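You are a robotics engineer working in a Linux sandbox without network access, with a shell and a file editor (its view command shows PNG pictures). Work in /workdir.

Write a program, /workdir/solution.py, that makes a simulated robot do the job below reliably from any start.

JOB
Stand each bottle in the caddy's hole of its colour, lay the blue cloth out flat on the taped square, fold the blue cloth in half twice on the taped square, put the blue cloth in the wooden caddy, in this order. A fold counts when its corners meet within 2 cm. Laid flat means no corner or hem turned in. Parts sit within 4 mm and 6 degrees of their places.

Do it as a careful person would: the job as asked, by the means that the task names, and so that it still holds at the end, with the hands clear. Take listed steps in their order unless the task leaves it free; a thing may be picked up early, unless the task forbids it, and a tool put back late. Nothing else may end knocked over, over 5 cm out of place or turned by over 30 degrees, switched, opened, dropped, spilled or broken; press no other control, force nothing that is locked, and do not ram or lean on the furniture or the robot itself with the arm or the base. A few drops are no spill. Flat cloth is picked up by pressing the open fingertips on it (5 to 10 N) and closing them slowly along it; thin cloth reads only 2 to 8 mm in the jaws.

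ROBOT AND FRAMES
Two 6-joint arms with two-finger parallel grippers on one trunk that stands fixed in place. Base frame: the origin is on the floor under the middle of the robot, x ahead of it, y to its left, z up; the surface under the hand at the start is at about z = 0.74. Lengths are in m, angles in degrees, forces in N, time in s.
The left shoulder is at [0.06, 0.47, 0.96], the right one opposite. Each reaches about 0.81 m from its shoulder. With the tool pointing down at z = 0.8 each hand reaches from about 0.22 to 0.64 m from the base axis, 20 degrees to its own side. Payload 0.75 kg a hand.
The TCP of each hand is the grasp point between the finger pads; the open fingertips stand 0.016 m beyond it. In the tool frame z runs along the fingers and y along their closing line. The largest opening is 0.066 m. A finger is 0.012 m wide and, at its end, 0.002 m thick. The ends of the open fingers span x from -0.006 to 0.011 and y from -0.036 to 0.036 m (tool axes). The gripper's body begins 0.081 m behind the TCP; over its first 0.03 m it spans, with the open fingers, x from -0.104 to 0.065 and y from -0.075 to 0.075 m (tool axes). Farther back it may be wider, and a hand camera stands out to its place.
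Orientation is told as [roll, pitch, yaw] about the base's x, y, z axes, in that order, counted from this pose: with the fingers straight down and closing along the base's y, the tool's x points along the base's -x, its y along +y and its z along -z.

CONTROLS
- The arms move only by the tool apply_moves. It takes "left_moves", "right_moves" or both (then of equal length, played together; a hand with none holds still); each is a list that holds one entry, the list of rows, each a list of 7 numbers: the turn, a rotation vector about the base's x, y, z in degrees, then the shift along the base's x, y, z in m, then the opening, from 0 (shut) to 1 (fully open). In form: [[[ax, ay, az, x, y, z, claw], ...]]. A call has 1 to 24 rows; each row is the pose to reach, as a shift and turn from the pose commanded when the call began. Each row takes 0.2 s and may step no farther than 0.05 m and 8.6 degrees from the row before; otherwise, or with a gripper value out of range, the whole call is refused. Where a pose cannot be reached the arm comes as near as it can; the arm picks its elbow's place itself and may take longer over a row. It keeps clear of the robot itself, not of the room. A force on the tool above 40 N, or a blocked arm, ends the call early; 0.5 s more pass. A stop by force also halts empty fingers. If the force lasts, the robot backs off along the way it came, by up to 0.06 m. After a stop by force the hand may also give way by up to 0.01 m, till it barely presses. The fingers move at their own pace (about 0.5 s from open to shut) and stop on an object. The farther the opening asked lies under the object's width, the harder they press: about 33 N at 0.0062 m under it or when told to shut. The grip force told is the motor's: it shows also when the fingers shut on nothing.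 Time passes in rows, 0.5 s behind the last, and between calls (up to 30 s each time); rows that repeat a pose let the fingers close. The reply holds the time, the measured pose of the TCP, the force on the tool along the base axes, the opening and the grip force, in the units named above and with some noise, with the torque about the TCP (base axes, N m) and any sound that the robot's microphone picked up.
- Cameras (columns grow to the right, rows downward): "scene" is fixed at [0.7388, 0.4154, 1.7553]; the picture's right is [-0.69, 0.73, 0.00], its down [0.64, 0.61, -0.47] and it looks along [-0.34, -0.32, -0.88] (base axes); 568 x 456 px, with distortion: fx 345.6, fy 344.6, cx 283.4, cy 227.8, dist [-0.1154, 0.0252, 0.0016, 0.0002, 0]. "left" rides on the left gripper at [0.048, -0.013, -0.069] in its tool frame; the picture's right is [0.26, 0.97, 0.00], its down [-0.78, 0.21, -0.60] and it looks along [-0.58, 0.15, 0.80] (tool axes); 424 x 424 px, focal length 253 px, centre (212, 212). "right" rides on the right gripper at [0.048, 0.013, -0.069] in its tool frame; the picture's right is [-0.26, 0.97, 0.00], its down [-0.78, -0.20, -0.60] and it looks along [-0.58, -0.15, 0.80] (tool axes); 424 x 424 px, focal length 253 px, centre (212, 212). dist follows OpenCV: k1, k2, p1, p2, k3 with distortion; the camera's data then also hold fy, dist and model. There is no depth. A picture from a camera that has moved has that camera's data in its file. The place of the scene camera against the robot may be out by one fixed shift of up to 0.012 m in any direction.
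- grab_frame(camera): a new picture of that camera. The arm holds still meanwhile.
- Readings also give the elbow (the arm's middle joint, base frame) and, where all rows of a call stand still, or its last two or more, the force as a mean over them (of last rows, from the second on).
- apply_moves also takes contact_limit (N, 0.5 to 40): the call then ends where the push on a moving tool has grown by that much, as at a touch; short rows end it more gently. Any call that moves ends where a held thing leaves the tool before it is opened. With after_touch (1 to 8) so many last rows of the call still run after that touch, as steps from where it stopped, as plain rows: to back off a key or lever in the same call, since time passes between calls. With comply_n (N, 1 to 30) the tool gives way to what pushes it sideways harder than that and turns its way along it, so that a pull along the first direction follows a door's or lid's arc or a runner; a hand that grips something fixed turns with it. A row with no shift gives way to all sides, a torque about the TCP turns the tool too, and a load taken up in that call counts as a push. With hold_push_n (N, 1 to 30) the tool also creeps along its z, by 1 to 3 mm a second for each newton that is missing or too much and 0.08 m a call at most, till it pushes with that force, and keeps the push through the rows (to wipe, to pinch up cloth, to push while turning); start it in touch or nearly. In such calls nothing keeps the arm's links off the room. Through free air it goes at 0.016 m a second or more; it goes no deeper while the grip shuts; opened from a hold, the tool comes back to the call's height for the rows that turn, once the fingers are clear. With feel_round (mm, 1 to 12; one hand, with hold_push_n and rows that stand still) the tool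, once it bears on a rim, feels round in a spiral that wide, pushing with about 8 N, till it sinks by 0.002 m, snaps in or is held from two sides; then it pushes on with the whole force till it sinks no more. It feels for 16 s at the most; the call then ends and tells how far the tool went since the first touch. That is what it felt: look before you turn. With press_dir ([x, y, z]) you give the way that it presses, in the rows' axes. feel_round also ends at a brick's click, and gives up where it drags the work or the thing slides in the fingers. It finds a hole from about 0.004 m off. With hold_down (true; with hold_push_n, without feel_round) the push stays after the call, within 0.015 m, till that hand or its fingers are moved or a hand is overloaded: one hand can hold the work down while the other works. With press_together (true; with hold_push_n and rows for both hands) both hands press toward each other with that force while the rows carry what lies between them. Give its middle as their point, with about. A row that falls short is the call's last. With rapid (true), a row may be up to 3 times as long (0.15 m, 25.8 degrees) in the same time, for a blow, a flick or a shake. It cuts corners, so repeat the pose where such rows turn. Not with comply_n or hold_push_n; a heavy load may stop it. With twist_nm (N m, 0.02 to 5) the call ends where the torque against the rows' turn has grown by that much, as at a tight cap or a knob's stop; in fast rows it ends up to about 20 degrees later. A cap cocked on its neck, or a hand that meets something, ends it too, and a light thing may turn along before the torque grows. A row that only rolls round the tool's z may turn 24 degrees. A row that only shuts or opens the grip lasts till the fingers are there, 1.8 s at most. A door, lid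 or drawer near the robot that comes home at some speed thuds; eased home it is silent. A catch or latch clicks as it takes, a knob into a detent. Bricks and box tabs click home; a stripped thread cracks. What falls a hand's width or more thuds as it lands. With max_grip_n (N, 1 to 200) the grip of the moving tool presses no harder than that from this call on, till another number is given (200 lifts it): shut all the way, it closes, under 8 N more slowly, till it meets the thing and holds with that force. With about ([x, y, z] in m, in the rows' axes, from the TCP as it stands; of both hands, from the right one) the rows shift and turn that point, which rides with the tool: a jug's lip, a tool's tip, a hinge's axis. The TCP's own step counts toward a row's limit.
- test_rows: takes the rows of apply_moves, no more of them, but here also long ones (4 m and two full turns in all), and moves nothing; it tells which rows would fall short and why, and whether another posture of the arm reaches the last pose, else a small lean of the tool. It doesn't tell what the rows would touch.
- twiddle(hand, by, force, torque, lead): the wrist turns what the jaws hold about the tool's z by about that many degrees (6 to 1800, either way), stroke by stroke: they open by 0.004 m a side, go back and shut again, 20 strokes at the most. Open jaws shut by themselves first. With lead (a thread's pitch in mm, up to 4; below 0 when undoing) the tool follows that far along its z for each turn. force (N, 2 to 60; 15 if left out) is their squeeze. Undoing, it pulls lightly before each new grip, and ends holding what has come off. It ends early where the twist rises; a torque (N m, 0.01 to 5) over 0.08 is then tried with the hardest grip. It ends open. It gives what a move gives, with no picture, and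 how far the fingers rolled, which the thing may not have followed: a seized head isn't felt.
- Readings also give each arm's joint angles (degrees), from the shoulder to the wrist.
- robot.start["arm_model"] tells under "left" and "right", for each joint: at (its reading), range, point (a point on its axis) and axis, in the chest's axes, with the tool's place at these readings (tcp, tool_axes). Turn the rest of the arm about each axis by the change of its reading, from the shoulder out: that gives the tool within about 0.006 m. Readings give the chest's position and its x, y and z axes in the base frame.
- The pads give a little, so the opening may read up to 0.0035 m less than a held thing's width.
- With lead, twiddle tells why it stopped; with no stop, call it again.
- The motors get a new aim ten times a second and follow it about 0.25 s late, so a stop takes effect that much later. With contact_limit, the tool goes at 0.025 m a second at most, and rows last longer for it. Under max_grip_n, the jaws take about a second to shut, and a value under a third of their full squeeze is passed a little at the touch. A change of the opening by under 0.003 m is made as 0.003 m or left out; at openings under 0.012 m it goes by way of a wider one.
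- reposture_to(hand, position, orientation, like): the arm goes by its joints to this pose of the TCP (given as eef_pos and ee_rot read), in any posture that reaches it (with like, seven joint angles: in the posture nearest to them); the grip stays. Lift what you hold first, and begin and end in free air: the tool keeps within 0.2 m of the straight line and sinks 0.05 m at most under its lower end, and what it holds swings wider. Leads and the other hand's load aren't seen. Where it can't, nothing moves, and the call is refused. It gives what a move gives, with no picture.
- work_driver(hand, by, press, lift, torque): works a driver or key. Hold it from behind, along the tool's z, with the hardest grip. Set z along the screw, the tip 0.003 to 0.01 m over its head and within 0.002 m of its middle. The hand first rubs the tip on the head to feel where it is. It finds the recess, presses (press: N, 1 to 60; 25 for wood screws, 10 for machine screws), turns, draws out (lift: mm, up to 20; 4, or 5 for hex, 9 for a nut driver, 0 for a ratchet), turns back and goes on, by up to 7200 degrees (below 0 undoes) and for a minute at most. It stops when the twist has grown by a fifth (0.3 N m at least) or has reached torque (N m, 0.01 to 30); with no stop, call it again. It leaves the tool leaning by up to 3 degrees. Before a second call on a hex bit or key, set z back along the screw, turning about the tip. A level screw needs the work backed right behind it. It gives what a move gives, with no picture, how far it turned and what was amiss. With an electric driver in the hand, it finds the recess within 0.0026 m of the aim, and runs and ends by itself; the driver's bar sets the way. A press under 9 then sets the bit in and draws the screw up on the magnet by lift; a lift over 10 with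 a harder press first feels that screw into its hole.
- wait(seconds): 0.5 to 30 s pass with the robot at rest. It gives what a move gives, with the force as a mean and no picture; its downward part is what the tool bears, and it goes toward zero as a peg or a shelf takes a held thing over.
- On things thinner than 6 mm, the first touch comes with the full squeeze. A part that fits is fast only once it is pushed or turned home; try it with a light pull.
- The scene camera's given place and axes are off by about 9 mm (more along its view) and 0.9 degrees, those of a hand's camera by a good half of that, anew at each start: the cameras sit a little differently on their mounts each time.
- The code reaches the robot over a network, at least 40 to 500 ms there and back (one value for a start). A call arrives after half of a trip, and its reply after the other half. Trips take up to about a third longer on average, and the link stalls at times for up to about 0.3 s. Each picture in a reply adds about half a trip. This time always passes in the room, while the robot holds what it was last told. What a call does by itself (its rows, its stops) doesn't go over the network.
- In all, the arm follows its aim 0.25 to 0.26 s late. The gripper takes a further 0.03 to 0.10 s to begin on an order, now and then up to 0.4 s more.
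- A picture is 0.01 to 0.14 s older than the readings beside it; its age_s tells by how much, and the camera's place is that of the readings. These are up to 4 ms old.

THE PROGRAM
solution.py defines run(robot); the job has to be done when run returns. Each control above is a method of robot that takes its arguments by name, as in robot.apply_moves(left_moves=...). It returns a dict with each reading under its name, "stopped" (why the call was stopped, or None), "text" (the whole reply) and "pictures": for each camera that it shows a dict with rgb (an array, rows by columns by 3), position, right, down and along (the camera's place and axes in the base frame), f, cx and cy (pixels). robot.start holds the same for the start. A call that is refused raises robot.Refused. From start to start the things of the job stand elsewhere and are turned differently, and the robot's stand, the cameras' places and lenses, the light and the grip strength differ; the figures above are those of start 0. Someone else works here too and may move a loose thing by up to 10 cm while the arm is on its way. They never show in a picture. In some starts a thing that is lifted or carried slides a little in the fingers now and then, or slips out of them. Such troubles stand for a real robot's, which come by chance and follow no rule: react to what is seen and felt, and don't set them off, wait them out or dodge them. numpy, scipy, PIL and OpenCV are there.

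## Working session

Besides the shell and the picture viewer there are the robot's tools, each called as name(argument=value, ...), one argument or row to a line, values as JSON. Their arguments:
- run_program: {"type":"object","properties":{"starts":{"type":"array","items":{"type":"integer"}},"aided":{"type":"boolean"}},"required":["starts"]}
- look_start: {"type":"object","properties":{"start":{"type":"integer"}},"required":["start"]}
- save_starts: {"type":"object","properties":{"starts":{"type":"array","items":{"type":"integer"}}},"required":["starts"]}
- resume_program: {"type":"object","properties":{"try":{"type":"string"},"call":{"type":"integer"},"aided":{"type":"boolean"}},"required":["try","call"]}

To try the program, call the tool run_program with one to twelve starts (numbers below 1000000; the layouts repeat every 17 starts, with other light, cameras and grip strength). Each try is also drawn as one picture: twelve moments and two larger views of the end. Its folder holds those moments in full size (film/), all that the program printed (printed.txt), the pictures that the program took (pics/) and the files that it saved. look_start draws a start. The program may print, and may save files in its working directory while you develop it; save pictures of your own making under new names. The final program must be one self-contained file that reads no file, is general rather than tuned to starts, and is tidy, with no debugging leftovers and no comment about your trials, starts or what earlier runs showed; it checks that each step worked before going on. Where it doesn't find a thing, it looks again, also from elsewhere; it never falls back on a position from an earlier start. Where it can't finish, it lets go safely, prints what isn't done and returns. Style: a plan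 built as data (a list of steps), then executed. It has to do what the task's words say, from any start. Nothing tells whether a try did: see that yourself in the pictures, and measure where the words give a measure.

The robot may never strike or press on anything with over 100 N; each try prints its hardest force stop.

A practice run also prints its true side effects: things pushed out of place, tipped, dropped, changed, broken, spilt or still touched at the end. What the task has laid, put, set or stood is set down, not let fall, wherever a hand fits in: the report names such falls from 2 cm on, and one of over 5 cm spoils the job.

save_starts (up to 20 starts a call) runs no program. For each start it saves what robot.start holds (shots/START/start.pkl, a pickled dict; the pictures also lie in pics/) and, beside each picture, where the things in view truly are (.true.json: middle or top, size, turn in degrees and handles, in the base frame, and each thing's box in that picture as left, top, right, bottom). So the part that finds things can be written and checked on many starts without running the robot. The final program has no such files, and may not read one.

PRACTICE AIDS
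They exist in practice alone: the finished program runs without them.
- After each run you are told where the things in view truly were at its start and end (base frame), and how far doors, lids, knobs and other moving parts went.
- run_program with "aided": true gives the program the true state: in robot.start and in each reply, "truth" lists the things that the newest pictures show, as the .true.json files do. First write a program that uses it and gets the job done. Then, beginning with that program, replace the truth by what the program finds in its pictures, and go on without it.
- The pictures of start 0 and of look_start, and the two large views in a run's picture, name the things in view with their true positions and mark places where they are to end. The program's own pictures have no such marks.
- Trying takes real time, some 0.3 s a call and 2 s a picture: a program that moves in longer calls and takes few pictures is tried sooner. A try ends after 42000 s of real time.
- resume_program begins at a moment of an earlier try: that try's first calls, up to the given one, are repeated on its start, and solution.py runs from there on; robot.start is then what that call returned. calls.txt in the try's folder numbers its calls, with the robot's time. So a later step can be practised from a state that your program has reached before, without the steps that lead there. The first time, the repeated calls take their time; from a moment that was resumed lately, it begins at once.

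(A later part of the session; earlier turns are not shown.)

```bash
cd /workdir/dev; cat m1*.py
```

```text
from contextlib import suppress
from functools import cached_property
from itertools import permutations, product
from typing import Callable, NamedTuple

import cv2
import numpy as np
from scipy.ndimage import gaussian_filter1d, minimum_filter1d, uniform_filter1d
from scipy.optimize import brentq, least_squares, linear_sum_assignment
from scipy.spatial.distance import cdist
from scipy.spatial.transform import Rotation

cv2.setNumThreads(1)

HANDS = ("left", "right")
SIDE = {"left": 1, "right": -1}
OTHER = {"left": "right", "right": "left"}
TABLE = 0.74
UP = np.array([0.0, 0.0, 1.0])

# The gripper. Poses in this program are those of the point midway between the fingertips.
JAW = 0.066
TIP = np.array([0.004, 0.0, 0.016])
TIP_CORNERS = np.array([[x, y, 0.0158] for y in (-0.033, 0.033) for x in (0.009, -0.0014)])
POINTING_DOWN = np.diag([-1.0, 1.0, -1.0])

# The joints: dead band by friction and sag (degrees), stiffness (N m a degree).
JOINTS = [0, 1, 3, 4, 5, 6]
FRICTION = np.array([0.15, 0.85, 0.45, 0.13, 0.25, 0.2])
SAG = np.array([0.0, -1.1, 0.0, 0.0, -0.3, 0.0])
STIFFNESS = np.array([4.0, 4.0, 6.0, 3.0, 4.0, 2.0])
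FRICTION_FORCE = 3.0
# How far the wrist may go from the shoulder, and how far the elbow stays bent (degrees).
SPAN, LEAST_BEND = 0.586, 30.0

# The taped square: half the distance between the tapes' middles along x and y, and the tape's width.
SQUARE_HALF = np.array([0.16, 0.18])
TAPE = 0.02


class Trouble(Exception):
    """An attempt at a step has gone wrong."""


class Stopped(Trouble):
    """The robot has ended a move early."""


# ---------------------------------------------------------------- geometry

def unit(v):
    v = np.asarray(v, float)
    return v / (np.linalg.norm(v, axis=-1, keepdims=True) + 1e-12)


def dist(a, b):
    return float(np.linalg.norm(np.asarray(a, float) - b))


def at(xy, height=0.0):
    """The point that high above a place on the table."""
    xy = np.asarray(xy, float)[..., :2]
    return np.concatenate([xy, np.full(xy.shape[:-1] + (1,), TABLE + height)], -1)


def heading(v):
    return float(np.degrees(np.arctan2(v[1], v[0])))


def along(degrees):
    return np.array([np.cos(np.radians(degrees)), np.sin(np.radians(degrees))])


def wrap(degrees, period=360.0):
    return (degrees + period / 2) % period - period / 2


def exp_rot(vector):
    return Rotation.from_rotvec(vector).as_matrix()


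def log_rot(matrix):
    return Rotation.from_matrix(matrix).as_rotvec()


def turn_between(a, b):
    return float(np.degrees(np.linalg.norm(log_rot(a @ b.T))))


def tool(yaw=0.0, lean=0.0, roll=0.0):
    """Fingers down and closing across the heading yaw, their tips swung forward by lean."""
    return Rotation.from_euler("xyz", [roll, -lean, yaw], degrees=True).as_matrix() @ POINTING_DOWN


def swing_and_yaw(R):
    """A hand's axes as a tilt (a rotation vector) of the upright hand with some heading."""
    axis = np.cross(-UP, R[:, 2])
    swing = unit(axis) * np.arctan2(np.linalg.norm(axis), -R[2, 2])
    return swing, heading(exp_rot(-swing) @ R[:, 1]) - 90


def hand_shape(p, R, opening=JAW):
    """Points on the fingers, the camera, the body and the wrist of a hand."""
    fingers = [(x * (0.0085 + 0.15 * h), y * (opening / 2 + thick), h) for h in np.arange(0, 0.09, 0.02)
               for x in (-1, 1) for y in (-1, 1) for thick in (0, 0.003 + 0.5 * h)]
    camera = product((0.03, 0.05, 0.07), (-0.03, 0, 0.03), (0.068,))
    body = product(np.linspace(-0.108, 0.061, 7), np.linspace(-0.075, 0.075, 7), (0.097, 0.127))
    wrist = product((-0.05, 0, 0.05), (-0.05, 0, 0.05), (0.16, 0.19, 0.22, 0.25))
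    return p + (np.array([*fingers, *camera, *body, *wrist]) * [1, 1, -1]) @ R.T


# ---------------------------------------------------------------- cameras

class View:
    """A picture with its camera's place p and axes R."""

    def __init__(self, picture):
        self.rgb = np.ascontiguousarray(picture["rgb"][..., :3])
        self.p = np.array(picture["position"], float)
        axes = np.array([picture["right"], picture["down"], picture["along"]], float)
        self.R = Rotation.from_matrix(axes.T).as_matrix()
        self.focal = np.array([picture["f"], picture.get("fy", picture["f"])], float)
        self.centre = np.array([picture["cx"], picture["cy"]], float) - 0.5
        self.lens = None if picture.get("dist") is None else np.array(picture["dist"], float)
        self.log = np.log(cv2.GaussianBlur(self.rgb.astype(np.float32), (0, 0), 0.7) + 4)
        self.clear = np.ones(self.rgb.shape[:2], np.float32)

    @cached_property
    def grey(self):
        """The colour of the bare table, as a logarithm."""
        pixels = np.stack(np.meshgrid(*[np.arange(2, size, 5.0) for size in self.rgb.shape[1::-1]]), -1).reshape(-1, 2)
        places, shades = self.hit(pixels), read_pixels(self.log, pixels)
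        bare = ((read_pixels(self.clear, pixels) > 0.99) & (np.ptp(shades, axis=1) < 0.4)
                & (places[:, 0] > -SQUARE_HALF[0] - 0.03) & (np.linalg.norm(places - self.p * [1, 1, 0] - TABLE * UP, axis=1) < 0.4))
        return np.median(shades[bare], 0) if bare.sum() > 50 else np.full(3, np.median(shades))

    def project(self, points):
        local = (np.asarray(points, float) - self.p) @ self.R
        xy = local[..., :2] / np.maximum(local[..., 2:], 1e-3)
        if self.lens is not None:
            k1, k2, p1, p2, k3 = self.lens
            x, y = xy[..., 0], xy[..., 1]
            r2 = np.minimum(x * x + y * y, 2.0)
            k = 1 + r2 * (k1 + r2 * (k2 + r2 * k3))
            xy = np.stack([x * k + 2 * p1 * x * y + p2 * (r2 + 2 * x * x),
                           y * k + p1 * (r2 + 2 * y * y) + 2 * p2 * x * y], -1)
        return xy * self.focal + self.centre

    def rays(self, pixels):
        xy = (np.asarray(pixels, float) - self.centre) / self.focal
        if self.lens is not None:
            xy = cv2.undistortPoints(xy.reshape(-1, 1, 2), np.eye(3), self.lens).reshape(xy.shape)
        return np.concatenate([xy, np.ones_like(xy[..., :1])], -1) @ self.R.T

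    def hit(self, pixels, height=0.0):
        """Where the pixels' rays meet the level that high above the table."""
        rays = self.rays(pixels)
        return self.p + rays * ((TABLE + height - self.p[2]) / np.minimum(rays[..., 2:], -1e-3))

    def sample(self, image, points):
        """The image's values at points in space; zero outside it."""
        return read_pixels(image, self.project(points))


def read_pixels(image, pixels):
    flat = np.clip(pixels, -9, 9999).astype(np.float32).reshape(-1, 2)
    grid = np.resize(flat, (-(-len(flat) // 1024), 1024, 2))
    values = cv2.remap(image, grid, None, cv2.INTER_LINEAR).reshape((-1,) + image.shape[2:])
    return values[:len(flat)].reshape(pixels.shape[:-1] + image.shape[2:])


def edge_offsets(profiles, offsets):
    """Where each profile rises most steeply, and how steeply."""
    slope = np.maximum(gaussian_filter1d(profiles, 1.5, axis=-1, order=1, mode="nearest"), 0)
    peak = slope.max(-1, keepdims=True)
    near = np.abs(np.arange(slope.shape[-1]) - slope.argmax(-1)[..., None]) <= 6
    weight = np.maximum(slope - 0.5 * peak, 0) * near + 1e-9
    return (weight * offsets).sum(-1) / weight.sum(-1), peak[..., 0]


def fit_line(points):
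    """The line (nx, ny, c) with nx x + ny y + c = 0 through most of the points."""
    points = np.asarray(points, np.float32)
    dx, dy, x, y = cv2.fitLine(points, cv2.DIST_L1, 0, 1e-5, 1e-4).ravel().astype(float)
    return np.array([-dy, dx, dy * x - dx * y])


def crossing(a, b):
    point = np.cross(a, b)
    return point[:2] / (point[2] if abs(point[2]) > 1e-9 else 1e-9)


def find_fingertips(view, side, expected):
    """The four corners of the open fingertips in a hand camera's picture, or None."""
    grey = view.log.mean(2)
    corners = []
    for finger, edge_headings in enumerate(((174, 118), (29, 78))):
        first, second = expected[2 * finger:2 * finger + 2]
        before, after = (along(h) * [side, 1] * 40 for h in edge_headings)
        outline = np.array([first + before, first, second, second + after])
        ways = unit(np.diff(outline, axis=0))
        outward = ways[:, ::-1] * [1, -1] * side * (1 - 2 * finger)
        shares = np.linspace(0.2, 0.8, 12)[:, None]
        spots = outline[:-1, None] + np.diff(outline, axis=0)[:, None] * shares
        shifts = np.stack(np.meshgrid(*[np.arange(-40, 41, 1.5)] * 2), -1).reshape(-1, 1, 1, 2)
        contrast = (read_pixels(grey, spots + shifts + 3 * outward[:, None])
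                    - read_pixels(grey, spots + shifts - 3 * outward[:, None]))
        score = np.clip(contrast, -0.6, 0.6).mean((1, 2))
        if score.max() < 0.25:
            return None
        spots = spots + shifts[score.argmax()]
        offsets = np.arange(-5, 5.1, 0.4)
        across = read_pixels(np.exp(grey), spots[:, :, None] + offsets[:, None] * outward[:, None, None])
        edges = spots + edge_offsets(across, offsets)[0][..., None] * outward[:, None]
        lines = [fit_line(edge) for edge in edges]
        corners += [crossing(lines[0], lines[1]), crossing(lines[1], lines[2])]
    return np.array(corners)


def tape_likeness(view):
    """Per pixel: how yellow, how bright, whether seen."""
    warm = (view.log[..., 0] + view.log[..., 1]) / 2
    return np.dstack([warm - view.log[..., 2], warm, view.clear])


def band_score(middle, one_side, other_side):
    """Above 0.4 where a band is brighter and yellower than the like ground on both its sides."""
    rise = np.minimum(middle - one_side, middle - other_side)
    unlike = np.abs(one_side - other_side)
    score = np.minimum(rise[..., 0] / 0.15, rise[..., 1] / 0.2) - unlike[..., 1] - 2 * unlike[..., 0]
    return np.where(np.minimum(one_side[..., 2], other_side[..., 2]) > 0.99, score, -1.0)


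def square_sides(step):
    """For each side of the square: the axis across it, its sign, and points along its middle."""
    for axis in (0, 1):
        for sign in (-1, 1):
            run = np.arange(0.025 - SQUARE_HALF[1 - axis], SQUARE_HALF[1 - axis] - 0.024, step)
            points = np.zeros((len(run), 2))
            points[:, axis], points[:, 1 - axis] = sign * SQUARE_HALF[axis], run
            yield axis, sign, points


def search_square(view):
    """The centre and heading of the taped square wherever it shows best in a view, or None."""
    cell = 0.004
    xs, ys = np.arange(0.0, 1.0, cell), np.arange(-0.6, 0.6, cell)
    plan = cv2.blur(view.sample(tape_likeness(view), at(np.stack(np.meshgrid(xs, ys, indexing="ij"), -1))), (2, 2))
    bands = [band_score(plan, np.roll(plan, 5, a), np.roll(plan, -5, a)) > 0.4 for a in (0, 1)]
    bands = [cv2.GaussianBlur(b.astype(np.float32), (0, 0), 2) for b in bands]
    best = (0.35, None)
    for yaw in np.arange(-24, 25, 2.0):
        votes = 0
        for axis, _, points in square_sides(0.02):
            shifts = np.round(points @ [along(yaw), along(yaw + 90)] / cell).astype(int)
            votes = votes + np.sqrt(np.mean([np.roll(bands[axis], -s, (0, 1)) for s in shifts], 0)) / 4
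        i, j = np.unravel_index(votes.argmax(), votes.shape)
        if votes[i, j] > best[0]:
            best = (votes[i, j], (np.array([xs[i], ys[j]]), yaw))
    return best[1]


def tape_edges(view, features, reach):
    """Rows (u, v, axis, coordinate): pixels on the tape's edges and where they belong."""
    offsets = np.arange(-reach - TAPE, reach + TAPE, 0.001)
    width, flank = 20, 16
    rows = []
    for axis, sign, points in square_sides(0.008):
        across = np.eye(2)[axis]
        strips = view.sample(features, at(points[:, None] + offsets[:, None] * across))
        ground = uniform_filter1d(strips, 6, axis=1)
        score = band_score(uniform_filter1d(strips, 12, axis=1), np.roll(ground, flank, 1), np.roll(ground, -flank, 1))
        score[:, :width] = score[:, -width:] = -1
        for i in np.flatnonzero(score.max(1) > 0.4):
            for edge in (-1, 1):
                span = score[i].argmax() + edge * np.arange(flank, 2, -1)
                offset = edge_offsets(strips[i, span, :2].sum(1), offsets[span])[0]
                pixel = view.project(at(points[i] + offset * across))
                rows.append([*pixel, axis, sign * SQUARE_HALF[axis] + edge * TAPE / 2])
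    return np.array(rows).reshape(-1, 4)


def register(view, shift_doubt, turn_doubt):
    """Corrects the view's camera pose by the tape; gives the fit's information matrix, or None."""
    p, R = view.p, view.R
    features = tape_likeness(view)
    doubt = np.repeat([shift_doubt, turn_doubt], 3)
    change = np.zeros(6)
    stages = ((0.05, 0.008), (0.025, 0.003), (0.008, 0.001))

    def misfit(x, rows, scale):
        view.p, view.R = p + x[:3], exp_rot(x[3:]) @ R
        errors = view.hit(rows[:, :2])[np.arange(len(rows)), rows[:, 2].astype(int)] - rows[:, 3]
        return np.r_[errors, x / doubt * scale]

    for reach, scale in stages[0 if turn_doubt > 0.03 else 1:]:
        rows = tape_edges(view, features, reach)
        if len(rows) < 30:
            view.p, view.R = p, R
            return None
        fit = least_squares(misfit, change, loss="cauchy", f_scale=scale, args=(rows, scale))
        change = fit.x
        good = np.abs(misfit(change, rows, scale)[:-6]) < 0.002
    if good.mean() < 0.8:
        view.p, view.R = p, R
        return None
    slopes = fit.jac[:-6][good] / 0.0015
    return slopes.T @ slopes


# ---------------------------------------------------------------- arms

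class Calibration:
    """What the pictures tell of the robot's stand and of each arm's errors.

    Positions in this program are told from the middle of the taped square, x away from the robot.
    """

    # Joint offsets (6), a shift of the whole arm (3), shift (3) and turn (3) of the camera on its mount.
    ARM_DOUBT = np.r_[np.radians([1.2, 0.6, 0.8, 3.0, 2.5, 2.5]), 0.005, 0.005, 0.003, [0.004] * 3, [0.006] * 3]

    def __init__(self):
        doubt = np.r_[self.ARM_DOUBT, self.ARM_DOUBT, 0.04, 0.04, 0.07]
        self.errors, self.evidence, self.information = np.zeros(33), np.zeros(33), np.diag(doubt ** -2.0)
        self.rough_stand = np.zeros(3)

    def stand(self):
        """The place and axes of the robot's base."""
        x, y, yaw = self.rough_stand + self.errors[30:]
        return np.array([x, y, 0.0]), exp_rot(yaw * UP)

    def state(self):
        return self.errors, self.evidence, self.information

    def take(self, misfit, weight):
        """Takes in a measurement whose misfit depends on the errors."""
        evidence, information = self.evidence, self.information
        for _ in range(3):
            errors, base = self.errors, misfit()
            slopes = []
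            for step in np.eye(33) * 1e-5:
                self.errors = errors + step
                slopes.append((misfit() - base) / 1e-5)
            slopes = np.array(slopes)
            self.information = information + slopes @ weight @ slopes.T
            self.evidence = evidence + slopes @ weight @ (errors @ slopes - base)
< truncated lines 347-420 >
...adings (near q) that bring the fingertips to that pose, and by how much they miss it."""
        facing, offsets = self.facing(p), np.degrees(self.errors[:6])
        usual = np.array([-self.side * facing, 30, 75, 0, 70, self.side * wrap(swing_and_yaw(R)[1] - facing)])
        origin, axes = self.calibration.stand()
        goal = (p - R @ TIP - origin) @ axes - self.errors[6:9], axes.T @ R
        best = self.inverse(*goal, usual if q is None else q + offsets)
        if q is not None and best[1] > 0.003:
            best = min(best, self.inverse(*goal, usual), key=lambda found: found[1])
        return best[0] - offsets, best[1]

    def overreach(self, p, R):
        return dist(p + R @ self.wrist, self.shoulder) - SPAN

    def eased(self, p, R):
        """The axes R, tilted outward just as far as the arm's length needs."""
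        across = np.r_[along(self.facing(p) - 90), 0]

        def excess(angle):
            return self.overreach(p, exp_rot(across * angle) @ R)

        if excess(0.0) <= 0:
            return R
        return exp_rot(across * (brentq(excess, 0.0, 1.0, xtol=1e-4) if excess(1.0) < 0 else 1.0)) @ R

    def facing(self, p):
        return heading(np.asarray(p)[:2] - self.shoulder[:2])

    def yaw_of(self, p, R):
        """The hand's heading, counted so that it never passes the wrist's end."""
        return self.facing(p) + wrap(swing_and_yaw(R)[1] - self.facing(p))

    def reaches(self, p, R):
        """Whether the pose is reached clear of the joints' ends and of the stretched postures."""
        if self.overreach(p, R) > -0.004:
            return False
        q, miss = self.solve(p, R)
        margin = np.array([5, 4, 4, 5, 4, 10])
        return miss < 0.001 and q[4] > 12 and (q > self.limits[0] + margin).all() and (q < self.limits[1] - margin).all()

    def read(self, reply):
        turn = Rotation.from_euler("xyz", reply[self.name + "_ee_rot"], degrees=True).as_matrix()
        rounded = np.array(reply[self.name + "_joint angles"])[JOINTS]
        q, miss = self.inverse(np.array(reply[self.name + "_eef_pos"]), turn @ POINTING_DOWN, rounded)
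        self.q = q if np.abs(q - rounded).max() < 1.0 else rounded
        self.opening = reply[self.name + "_opening"]
        self.force = np.array(reply[self.name + "_force"])

    def resume(self):
        """Takes the present posture as the one that was asked for."""
        self.wanted, self.drag, self.push = self.q.copy(), np.zeros(6), np.zeros(3)
        self.told = self.forward(self.q + SAG)[:2]
        self.aim = self.pose()

    def order(self, p, R, push):
        """The TCP pose to command for a fingertip pose, allowing for sag, friction and a push."""
        q = self.solve(p, self.eased(p, R), self.wanted)[0]
        self.drag = np.clip(self.drag + (q - self.wanted) / 0.08, -1, 1)
        self.wanted, self.aim, self.push = q, (p, R), push
        give = self.forward(q)[2][:3].T @ push / STIFFNESS
        return self.forward(np.clip(q + SAG + FRICTION * self.drag + give, *(self.limits + [[0.5], [-0.5]])))[:2]

    def learn_offset(self):
        """In free air, what the arm is off by shows where its command truly lies."""
        found = self.wanted + 0.9 * (self.q - self.wanted)
        (p, R), (p_wanted, R_wanted) = self.forward(found)[:2], self.forward(self.wanted)[:2]
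        self.told, self.wanted = (self.told[0] + p - p_wanted, R @ R_wanted.T @ self.told[1]), found

    def camera(self, q):
        p, R = self.true_tcp(q)
        return p + R @ (self.mount[0] + self.errors[9:12]), R @ exp_rot(self.errors[12:]) @ self.mount[1]

    def posture_of(self, view):
        R = view.R @ self.mount[1].T
        return self.inverse(view.p - R @ self.mount[0], R, self.q)[0]

    def tips_in_picture(self, view, points=TIP_CORNERS):
        local = (points * [1, self.side, 1] - self.mount[0] - self.errors[9:12]) @ exp_rot(self.errors[12:]) @ self.mount[1]
        return local[:, :2] / local[:, 2:] * view.focal + view.centre


def between(a, b, shares, turn=None):
    """Waypoints (p, R, claw, push) on the straight way from a to b; the hand turns the short way or by turn."""
    (swing, yaw), (last_swing, last_yaw) = swing_and_yaw(a[1]), swing_and_yaw(b[1])
    turn = wrap(last_yaw - yaw) if turn is None else turn
    return [(a[0] + (b[0] - a[0]) * s, exp_rot(swing + (last_swing - swing) * s) @ tool(yaw + turn * s),
             a[2] + (b[2] - a[2]) * s, a[3] + (b[3] - a[3]) * s) for s in shares]


def to(p=None, R=None, claw=None, press=0.0):
    """A goal for one hand; what is left out stays as it is. press: its push on the table, in N."""
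    return None if p is None else np.asarray(p, float), R, claw, -press * UP


def leg(step=0.042, rows=1, **goals):
    """A straight stretch for the named hands, in at least that many rows of at most that step."""
    return goals, step, rows


def resting(hand):
    return to([-0.12, SIDE[hand] * 0.42, TABLE + 0.32], tool(-SIDE[hand] * 45), 1.0)


class Rig:
    """The robot with both its arms and its cameras."""

    def __init__(self, robot):
        self.robot = robot
        self.calibration = Calibration()
        self.arms = {hand: Arm(hand, robot.start, self.calibration) for hand in HANDS}
        self.square_found, self.moves = False, 0

    def route(self, legs):
        hands = [hand for hand in HANDS if any(hand in goals for goals, _, _ in legs)]
        now = {h: (*self.arms[h].aim, self.arms[h].claw, self.arms[h].push) for h in hands}
        paths = {h: [] for h in hands}
        for goals, step, rows in legs:
            ends = {h: tuple(old if new is None else new for old, new in zip(now[h], goals.get(h, now[h])))
                    for h in hands}
            turns = {h: self.arms[h].yaw_of(*ends[h][:2]) - self.arms[h].yaw_of(*now[h][:2]) for h in hands}
            for h in hands:
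                angle = max(abs(turns[h]), turn_between(ends[h][1], now[h][1]))
                rows = max(rows, dist(ends[h][0], now[h][0]) / step, angle / 7.4)
            rows = int(np.ceil(rows))
            for h in hands:
                paths[h] += between(now[h], ends[h], np.arange(1, rows + 1) / rows, turns[h])
            now = ends
        return paths

    def commands(self, paths):
        """Rows {hand: (p, R, claw, 0)} of commanded poses, none farther apart than a row may step."""
        rows = [{h: (*self.arms[h].told, self.arms[h].claw, 0) for h in paths}]
        for waypoints in zip(*paths.values()):
            last = rows[-1]
            row = {h: (*self.arms[h].order(p, R, push), claw, 0) for h, (p, R, claw, push) in zip(paths, waypoints)}
            parts = max(max(dist(row[h][0], last[h][0]) / 0.0495, turn_between(row[h][1], last[h][1]) / 8.55) for h in row)
            parts = max(1, int(np.ceil(parts)))
            pieces = {h: between(last[h], row[h], np.arange(1, parts + 1) / parts) for h in row}
            rows += [{h: pieces[h][k] for h in row} for k in range(parts)]
        return rows[1:]

    def move(self, *legs, free=True, **options):
        """Plays the legs. free: the hands end in free air."""
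        paths = self.route(legs)
        rows = self.commands(paths)
        self.moves += 1
        for first in range(0, len(rows), 24):
            part = rows[first:first + 24]
            moves = {}
            for hand in paths:
                p0, R0 = self.arms[hand].told
                moves[hand + "_moves"] = [[[*np.degrees(log_rot(R @ R0.T)).tolist(), *(p - p0).tolist(),
                                            float(np.clip(claw, 0, 1))] for p, R, claw, _ in (row[hand] for row in part)]]
            reply = self.robot.apply_moves(**moves, **options)
            for arm in self.arms.values():
                arm.read(reply)
            for hand in paths:
                p, R, self.arms[hand].claw, _ = part[-1][hand]
                self.arms[hand].told = (p, R)
            if reply["stopped"]:
                for hand in paths:
                    self.arms[hand].resume()
                raise Stopped(reply["stopped"])
        for hand in paths:
            if free and not self.arms[hand].push.any():
                self.arms[hand].learn_offset()

    def come_anew(self, **goals):
        """Comes down on the goals from a little above, so that the joints' friction acts as it did before."""
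        goals = {h: (self.arms[h].aim[0] if goal[0] is None else goal[0], *goal[1:]) for h, goal in goals.items()}
        self.move(leg(rows=2, **{h: (goal[0] + 0.009 * UP, *goal[1:]) for h, goal in goals.items()}), leg(rows=2, **goals))

    def settle(self, hands, tolerance=0.002, upright=0.003):
        """Works off what the hands still miss their aim by."""
        for _ in range(3):
            misses = {h: self.arms[h].pose()[0] - self.arms[h].aim[0] for h in hands}
            say("      settle", {h: np.round(m * 1000, 1).tolist() for h, m in misses.items()})  #dev
            off = [h for h, miss in misses.items() if np.hypot(*miss[:2]) > tolerance or abs(miss[2]) > upright]
            if not off:
                return
            self.come_anew(**{h: to() for h in off})

    def press(self, hands, force):
        """Presses the fingertips down from just over the table; gives for each hand the push to ask for."""
        asked = dict.fromkeys(hands, force)
        for _ in range(4):
            self.move(leg(rows=2, **{h: to(press=asked[h]) for h in hands}), leg(**{h: to(press=asked[h]) for h in hands}))
            lacking = {h: force + FRICTION_FORCE - self.arms[h].force[2] for h in hands}
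            say("press", asked, {h: (self.arms[h].force.tolist(), round(self.arms[h].pose()[0][2] - TABLE, 4)) for h in hands})  #dev
            if all(-5 < lack < 2 for lack in lacking.values()):
                break
            asked = {h: float(np.clip(asked[h] + 0.8 * lacking[h], 1, 2.5 * force)) for h in hands}
        return asked

    def rest(self):
        """Lifts both hands and takes them aside."""
        if self.square_found:
            self.move(leg(**{h: to(at(arm.aim[0], max(0.2, arm.aim[0][2] - TABLE))) for h, arm in self.arms.items()}),
                      leg(**{hand: resting(hand) for hand in HANDS}))

    def is_resting(self):
        return all(dist(arm.pose()[0], resting(hand)[0]) < 0.05 for hand, arm in self.arms.items())

    def look(self, camera):
        """A new picture, its camera's pose corrected as well as is known."""
        view = View(self.robot.grab_frame(camera=camera)["pictures"][camera])
        if camera == "scene":
            origin, axes = self.calibration.stand()
            view.p, view.R = origin + axes @ view.p, axes @ view.R
            if self.square_found:
                register(view, 0.03, 0.04)
            return view
        arm = self.arms[camera]
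        q = arm.posture_of(view)
        if not arm.mount_known and arm.opening > JAW - 0.001:
            self.calibrate_mount(arm, view)
        view.clear = self.clear_of_fingers(arm, view)
        view.p, view.R = arm.camera(q)
        if self.square_found:
            arm.calibrations += self.calibrate_arm(arm, view, q)
        view.tool = arm.pose(q)
        return view

    def find_square(self, camera):
        """Looks for the taped square, from whose middle all positions are told from then on."""
        found = search_square(self.look(camera))
        if found:
            centre, yaw = found
            self.calibration.rough_stand = np.array([-centre @ along(yaw), -centre @ along(yaw + 90), -np.radians(yaw)])
            self.square_found = True
            for arm in self.arms.values():
                arm.aim = arm.pose(arm.wanted)
        return self.square_found

    def get_bearings(self):
        """Finds the taped square and calibrates both arms on it."""
        for hand in HANDS:
            self.look(hand)
        if not self.square_found and not any(self.find_square(camera) for camera in ("scene", *HANDS)):
            self.move(leg(**{hand: to([0.3, SIDE[hand] * 0.25, TABLE + 0.35], tool(-SIDE[hand] * 70), 1.0) for hand in HANDS}))
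            raise Trouble("the taped square is not to be seen")
        for place, height, yaw, lean in (((-0.08, 0.21), 0.35, -90, 10), ((0.0, 0.2), 0.24, -90, 0), ((-0.12, 0.16), 0.25, -20, 0)):
            self.move(leg(**{h: to(at(np.array(place) * [1, SIDE[h]], height), tool(SIDE[h] * yaw, lean), 1.0) for h in HANDS}),
                      leg(left=to(), right=to()))
            for hand in HANDS:
                self.look(hand)
        say("calibrated", [(a.calibrations, a.mount_known) for a in self.arms.values()], self.calibration.stand()[0])  #dev
        self.move(leg(left=resting("left")))

    def has_bearings(self):
        return all(arm.calibrations > 0 for arm in self.arms.values())

    def calibrate_mount(self, arm, view):
        """The open fingertips in the picture tell how the camera sits on the hand."""
        tips = find_fingertips(view, arm.side, arm.tips_in_picture(view))
        if tips is None:
            return
        fit, before = self.calibration, self.calibration.state()
        fit.take(lambda: (arm.tips_in_picture(view) - tips).ravel(), np.eye(8))
        arm.mount_known = np.abs(arm.tips_in_picture(view) - tips).max() < 2.5
        if not arm.mount_known:
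            fit.errors, fit.evidence, fit.information = before

    def calibrate_arm(self, arm, view, q):
        """The tape in the picture tells where the hand truly is; gives whether it showed well enough."""
        doubt = np.diag(np.linalg.inv(self.calibration.information))[arm.share]
        information = register(view, *((0.02, 0.08) if doubt[3:5].sum() > np.radians(1.5) ** 2 else (0.004, 0.012)))
        if information is None:
            return False
        scatter = np.diag(np.repeat([0.0007, 0.002], 3) ** 2)

        def misfit():
            p, R = arm.camera(q)
            return np.r_[p - view.p, log_rot(R @ view.R.T)]

        self.calibration.take(misfit, information @ np.linalg.inv(np.eye(6) + scatter @ information))
        trust = np.linalg.inv(scatter)
        change = np.linalg.solve(information + trust, trust @ misfit())
        view.p, view.R = view.p + change[:3], exp_rot(change[3:]) @ view.R
        return True

    @staticmethod
    def clear_of_fingers(arm, view):
        """One where the hand's own fingers do not hide the view."""
        clear = np.ones(view.rgb.shape[:2], np.float32)
        for sign in (-1, 1):
            inner = arm.opening / 2 - 0.001
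            section = [(0.011, 0.003, 0.017), (-0.003, 0.003, 0.017), (0.021, 0.022, -0.024), (-0.016, 0.02, -0.06)]
            points = np.array([[x, sign * (inner + y), z] for x, thick, z in section for y in (0, thick)]
                              + [[0.024, sign * (inner + 0.05), -0.03], [-0.016, sign * (inner + 0.05), -0.06]])
            hull = cv2.convexHull(np.round(arm.tips_in_picture(view, points)).astype(np.int32))
            cv2.fillConvexPoly(clear, hull, 0)
        return clear
```

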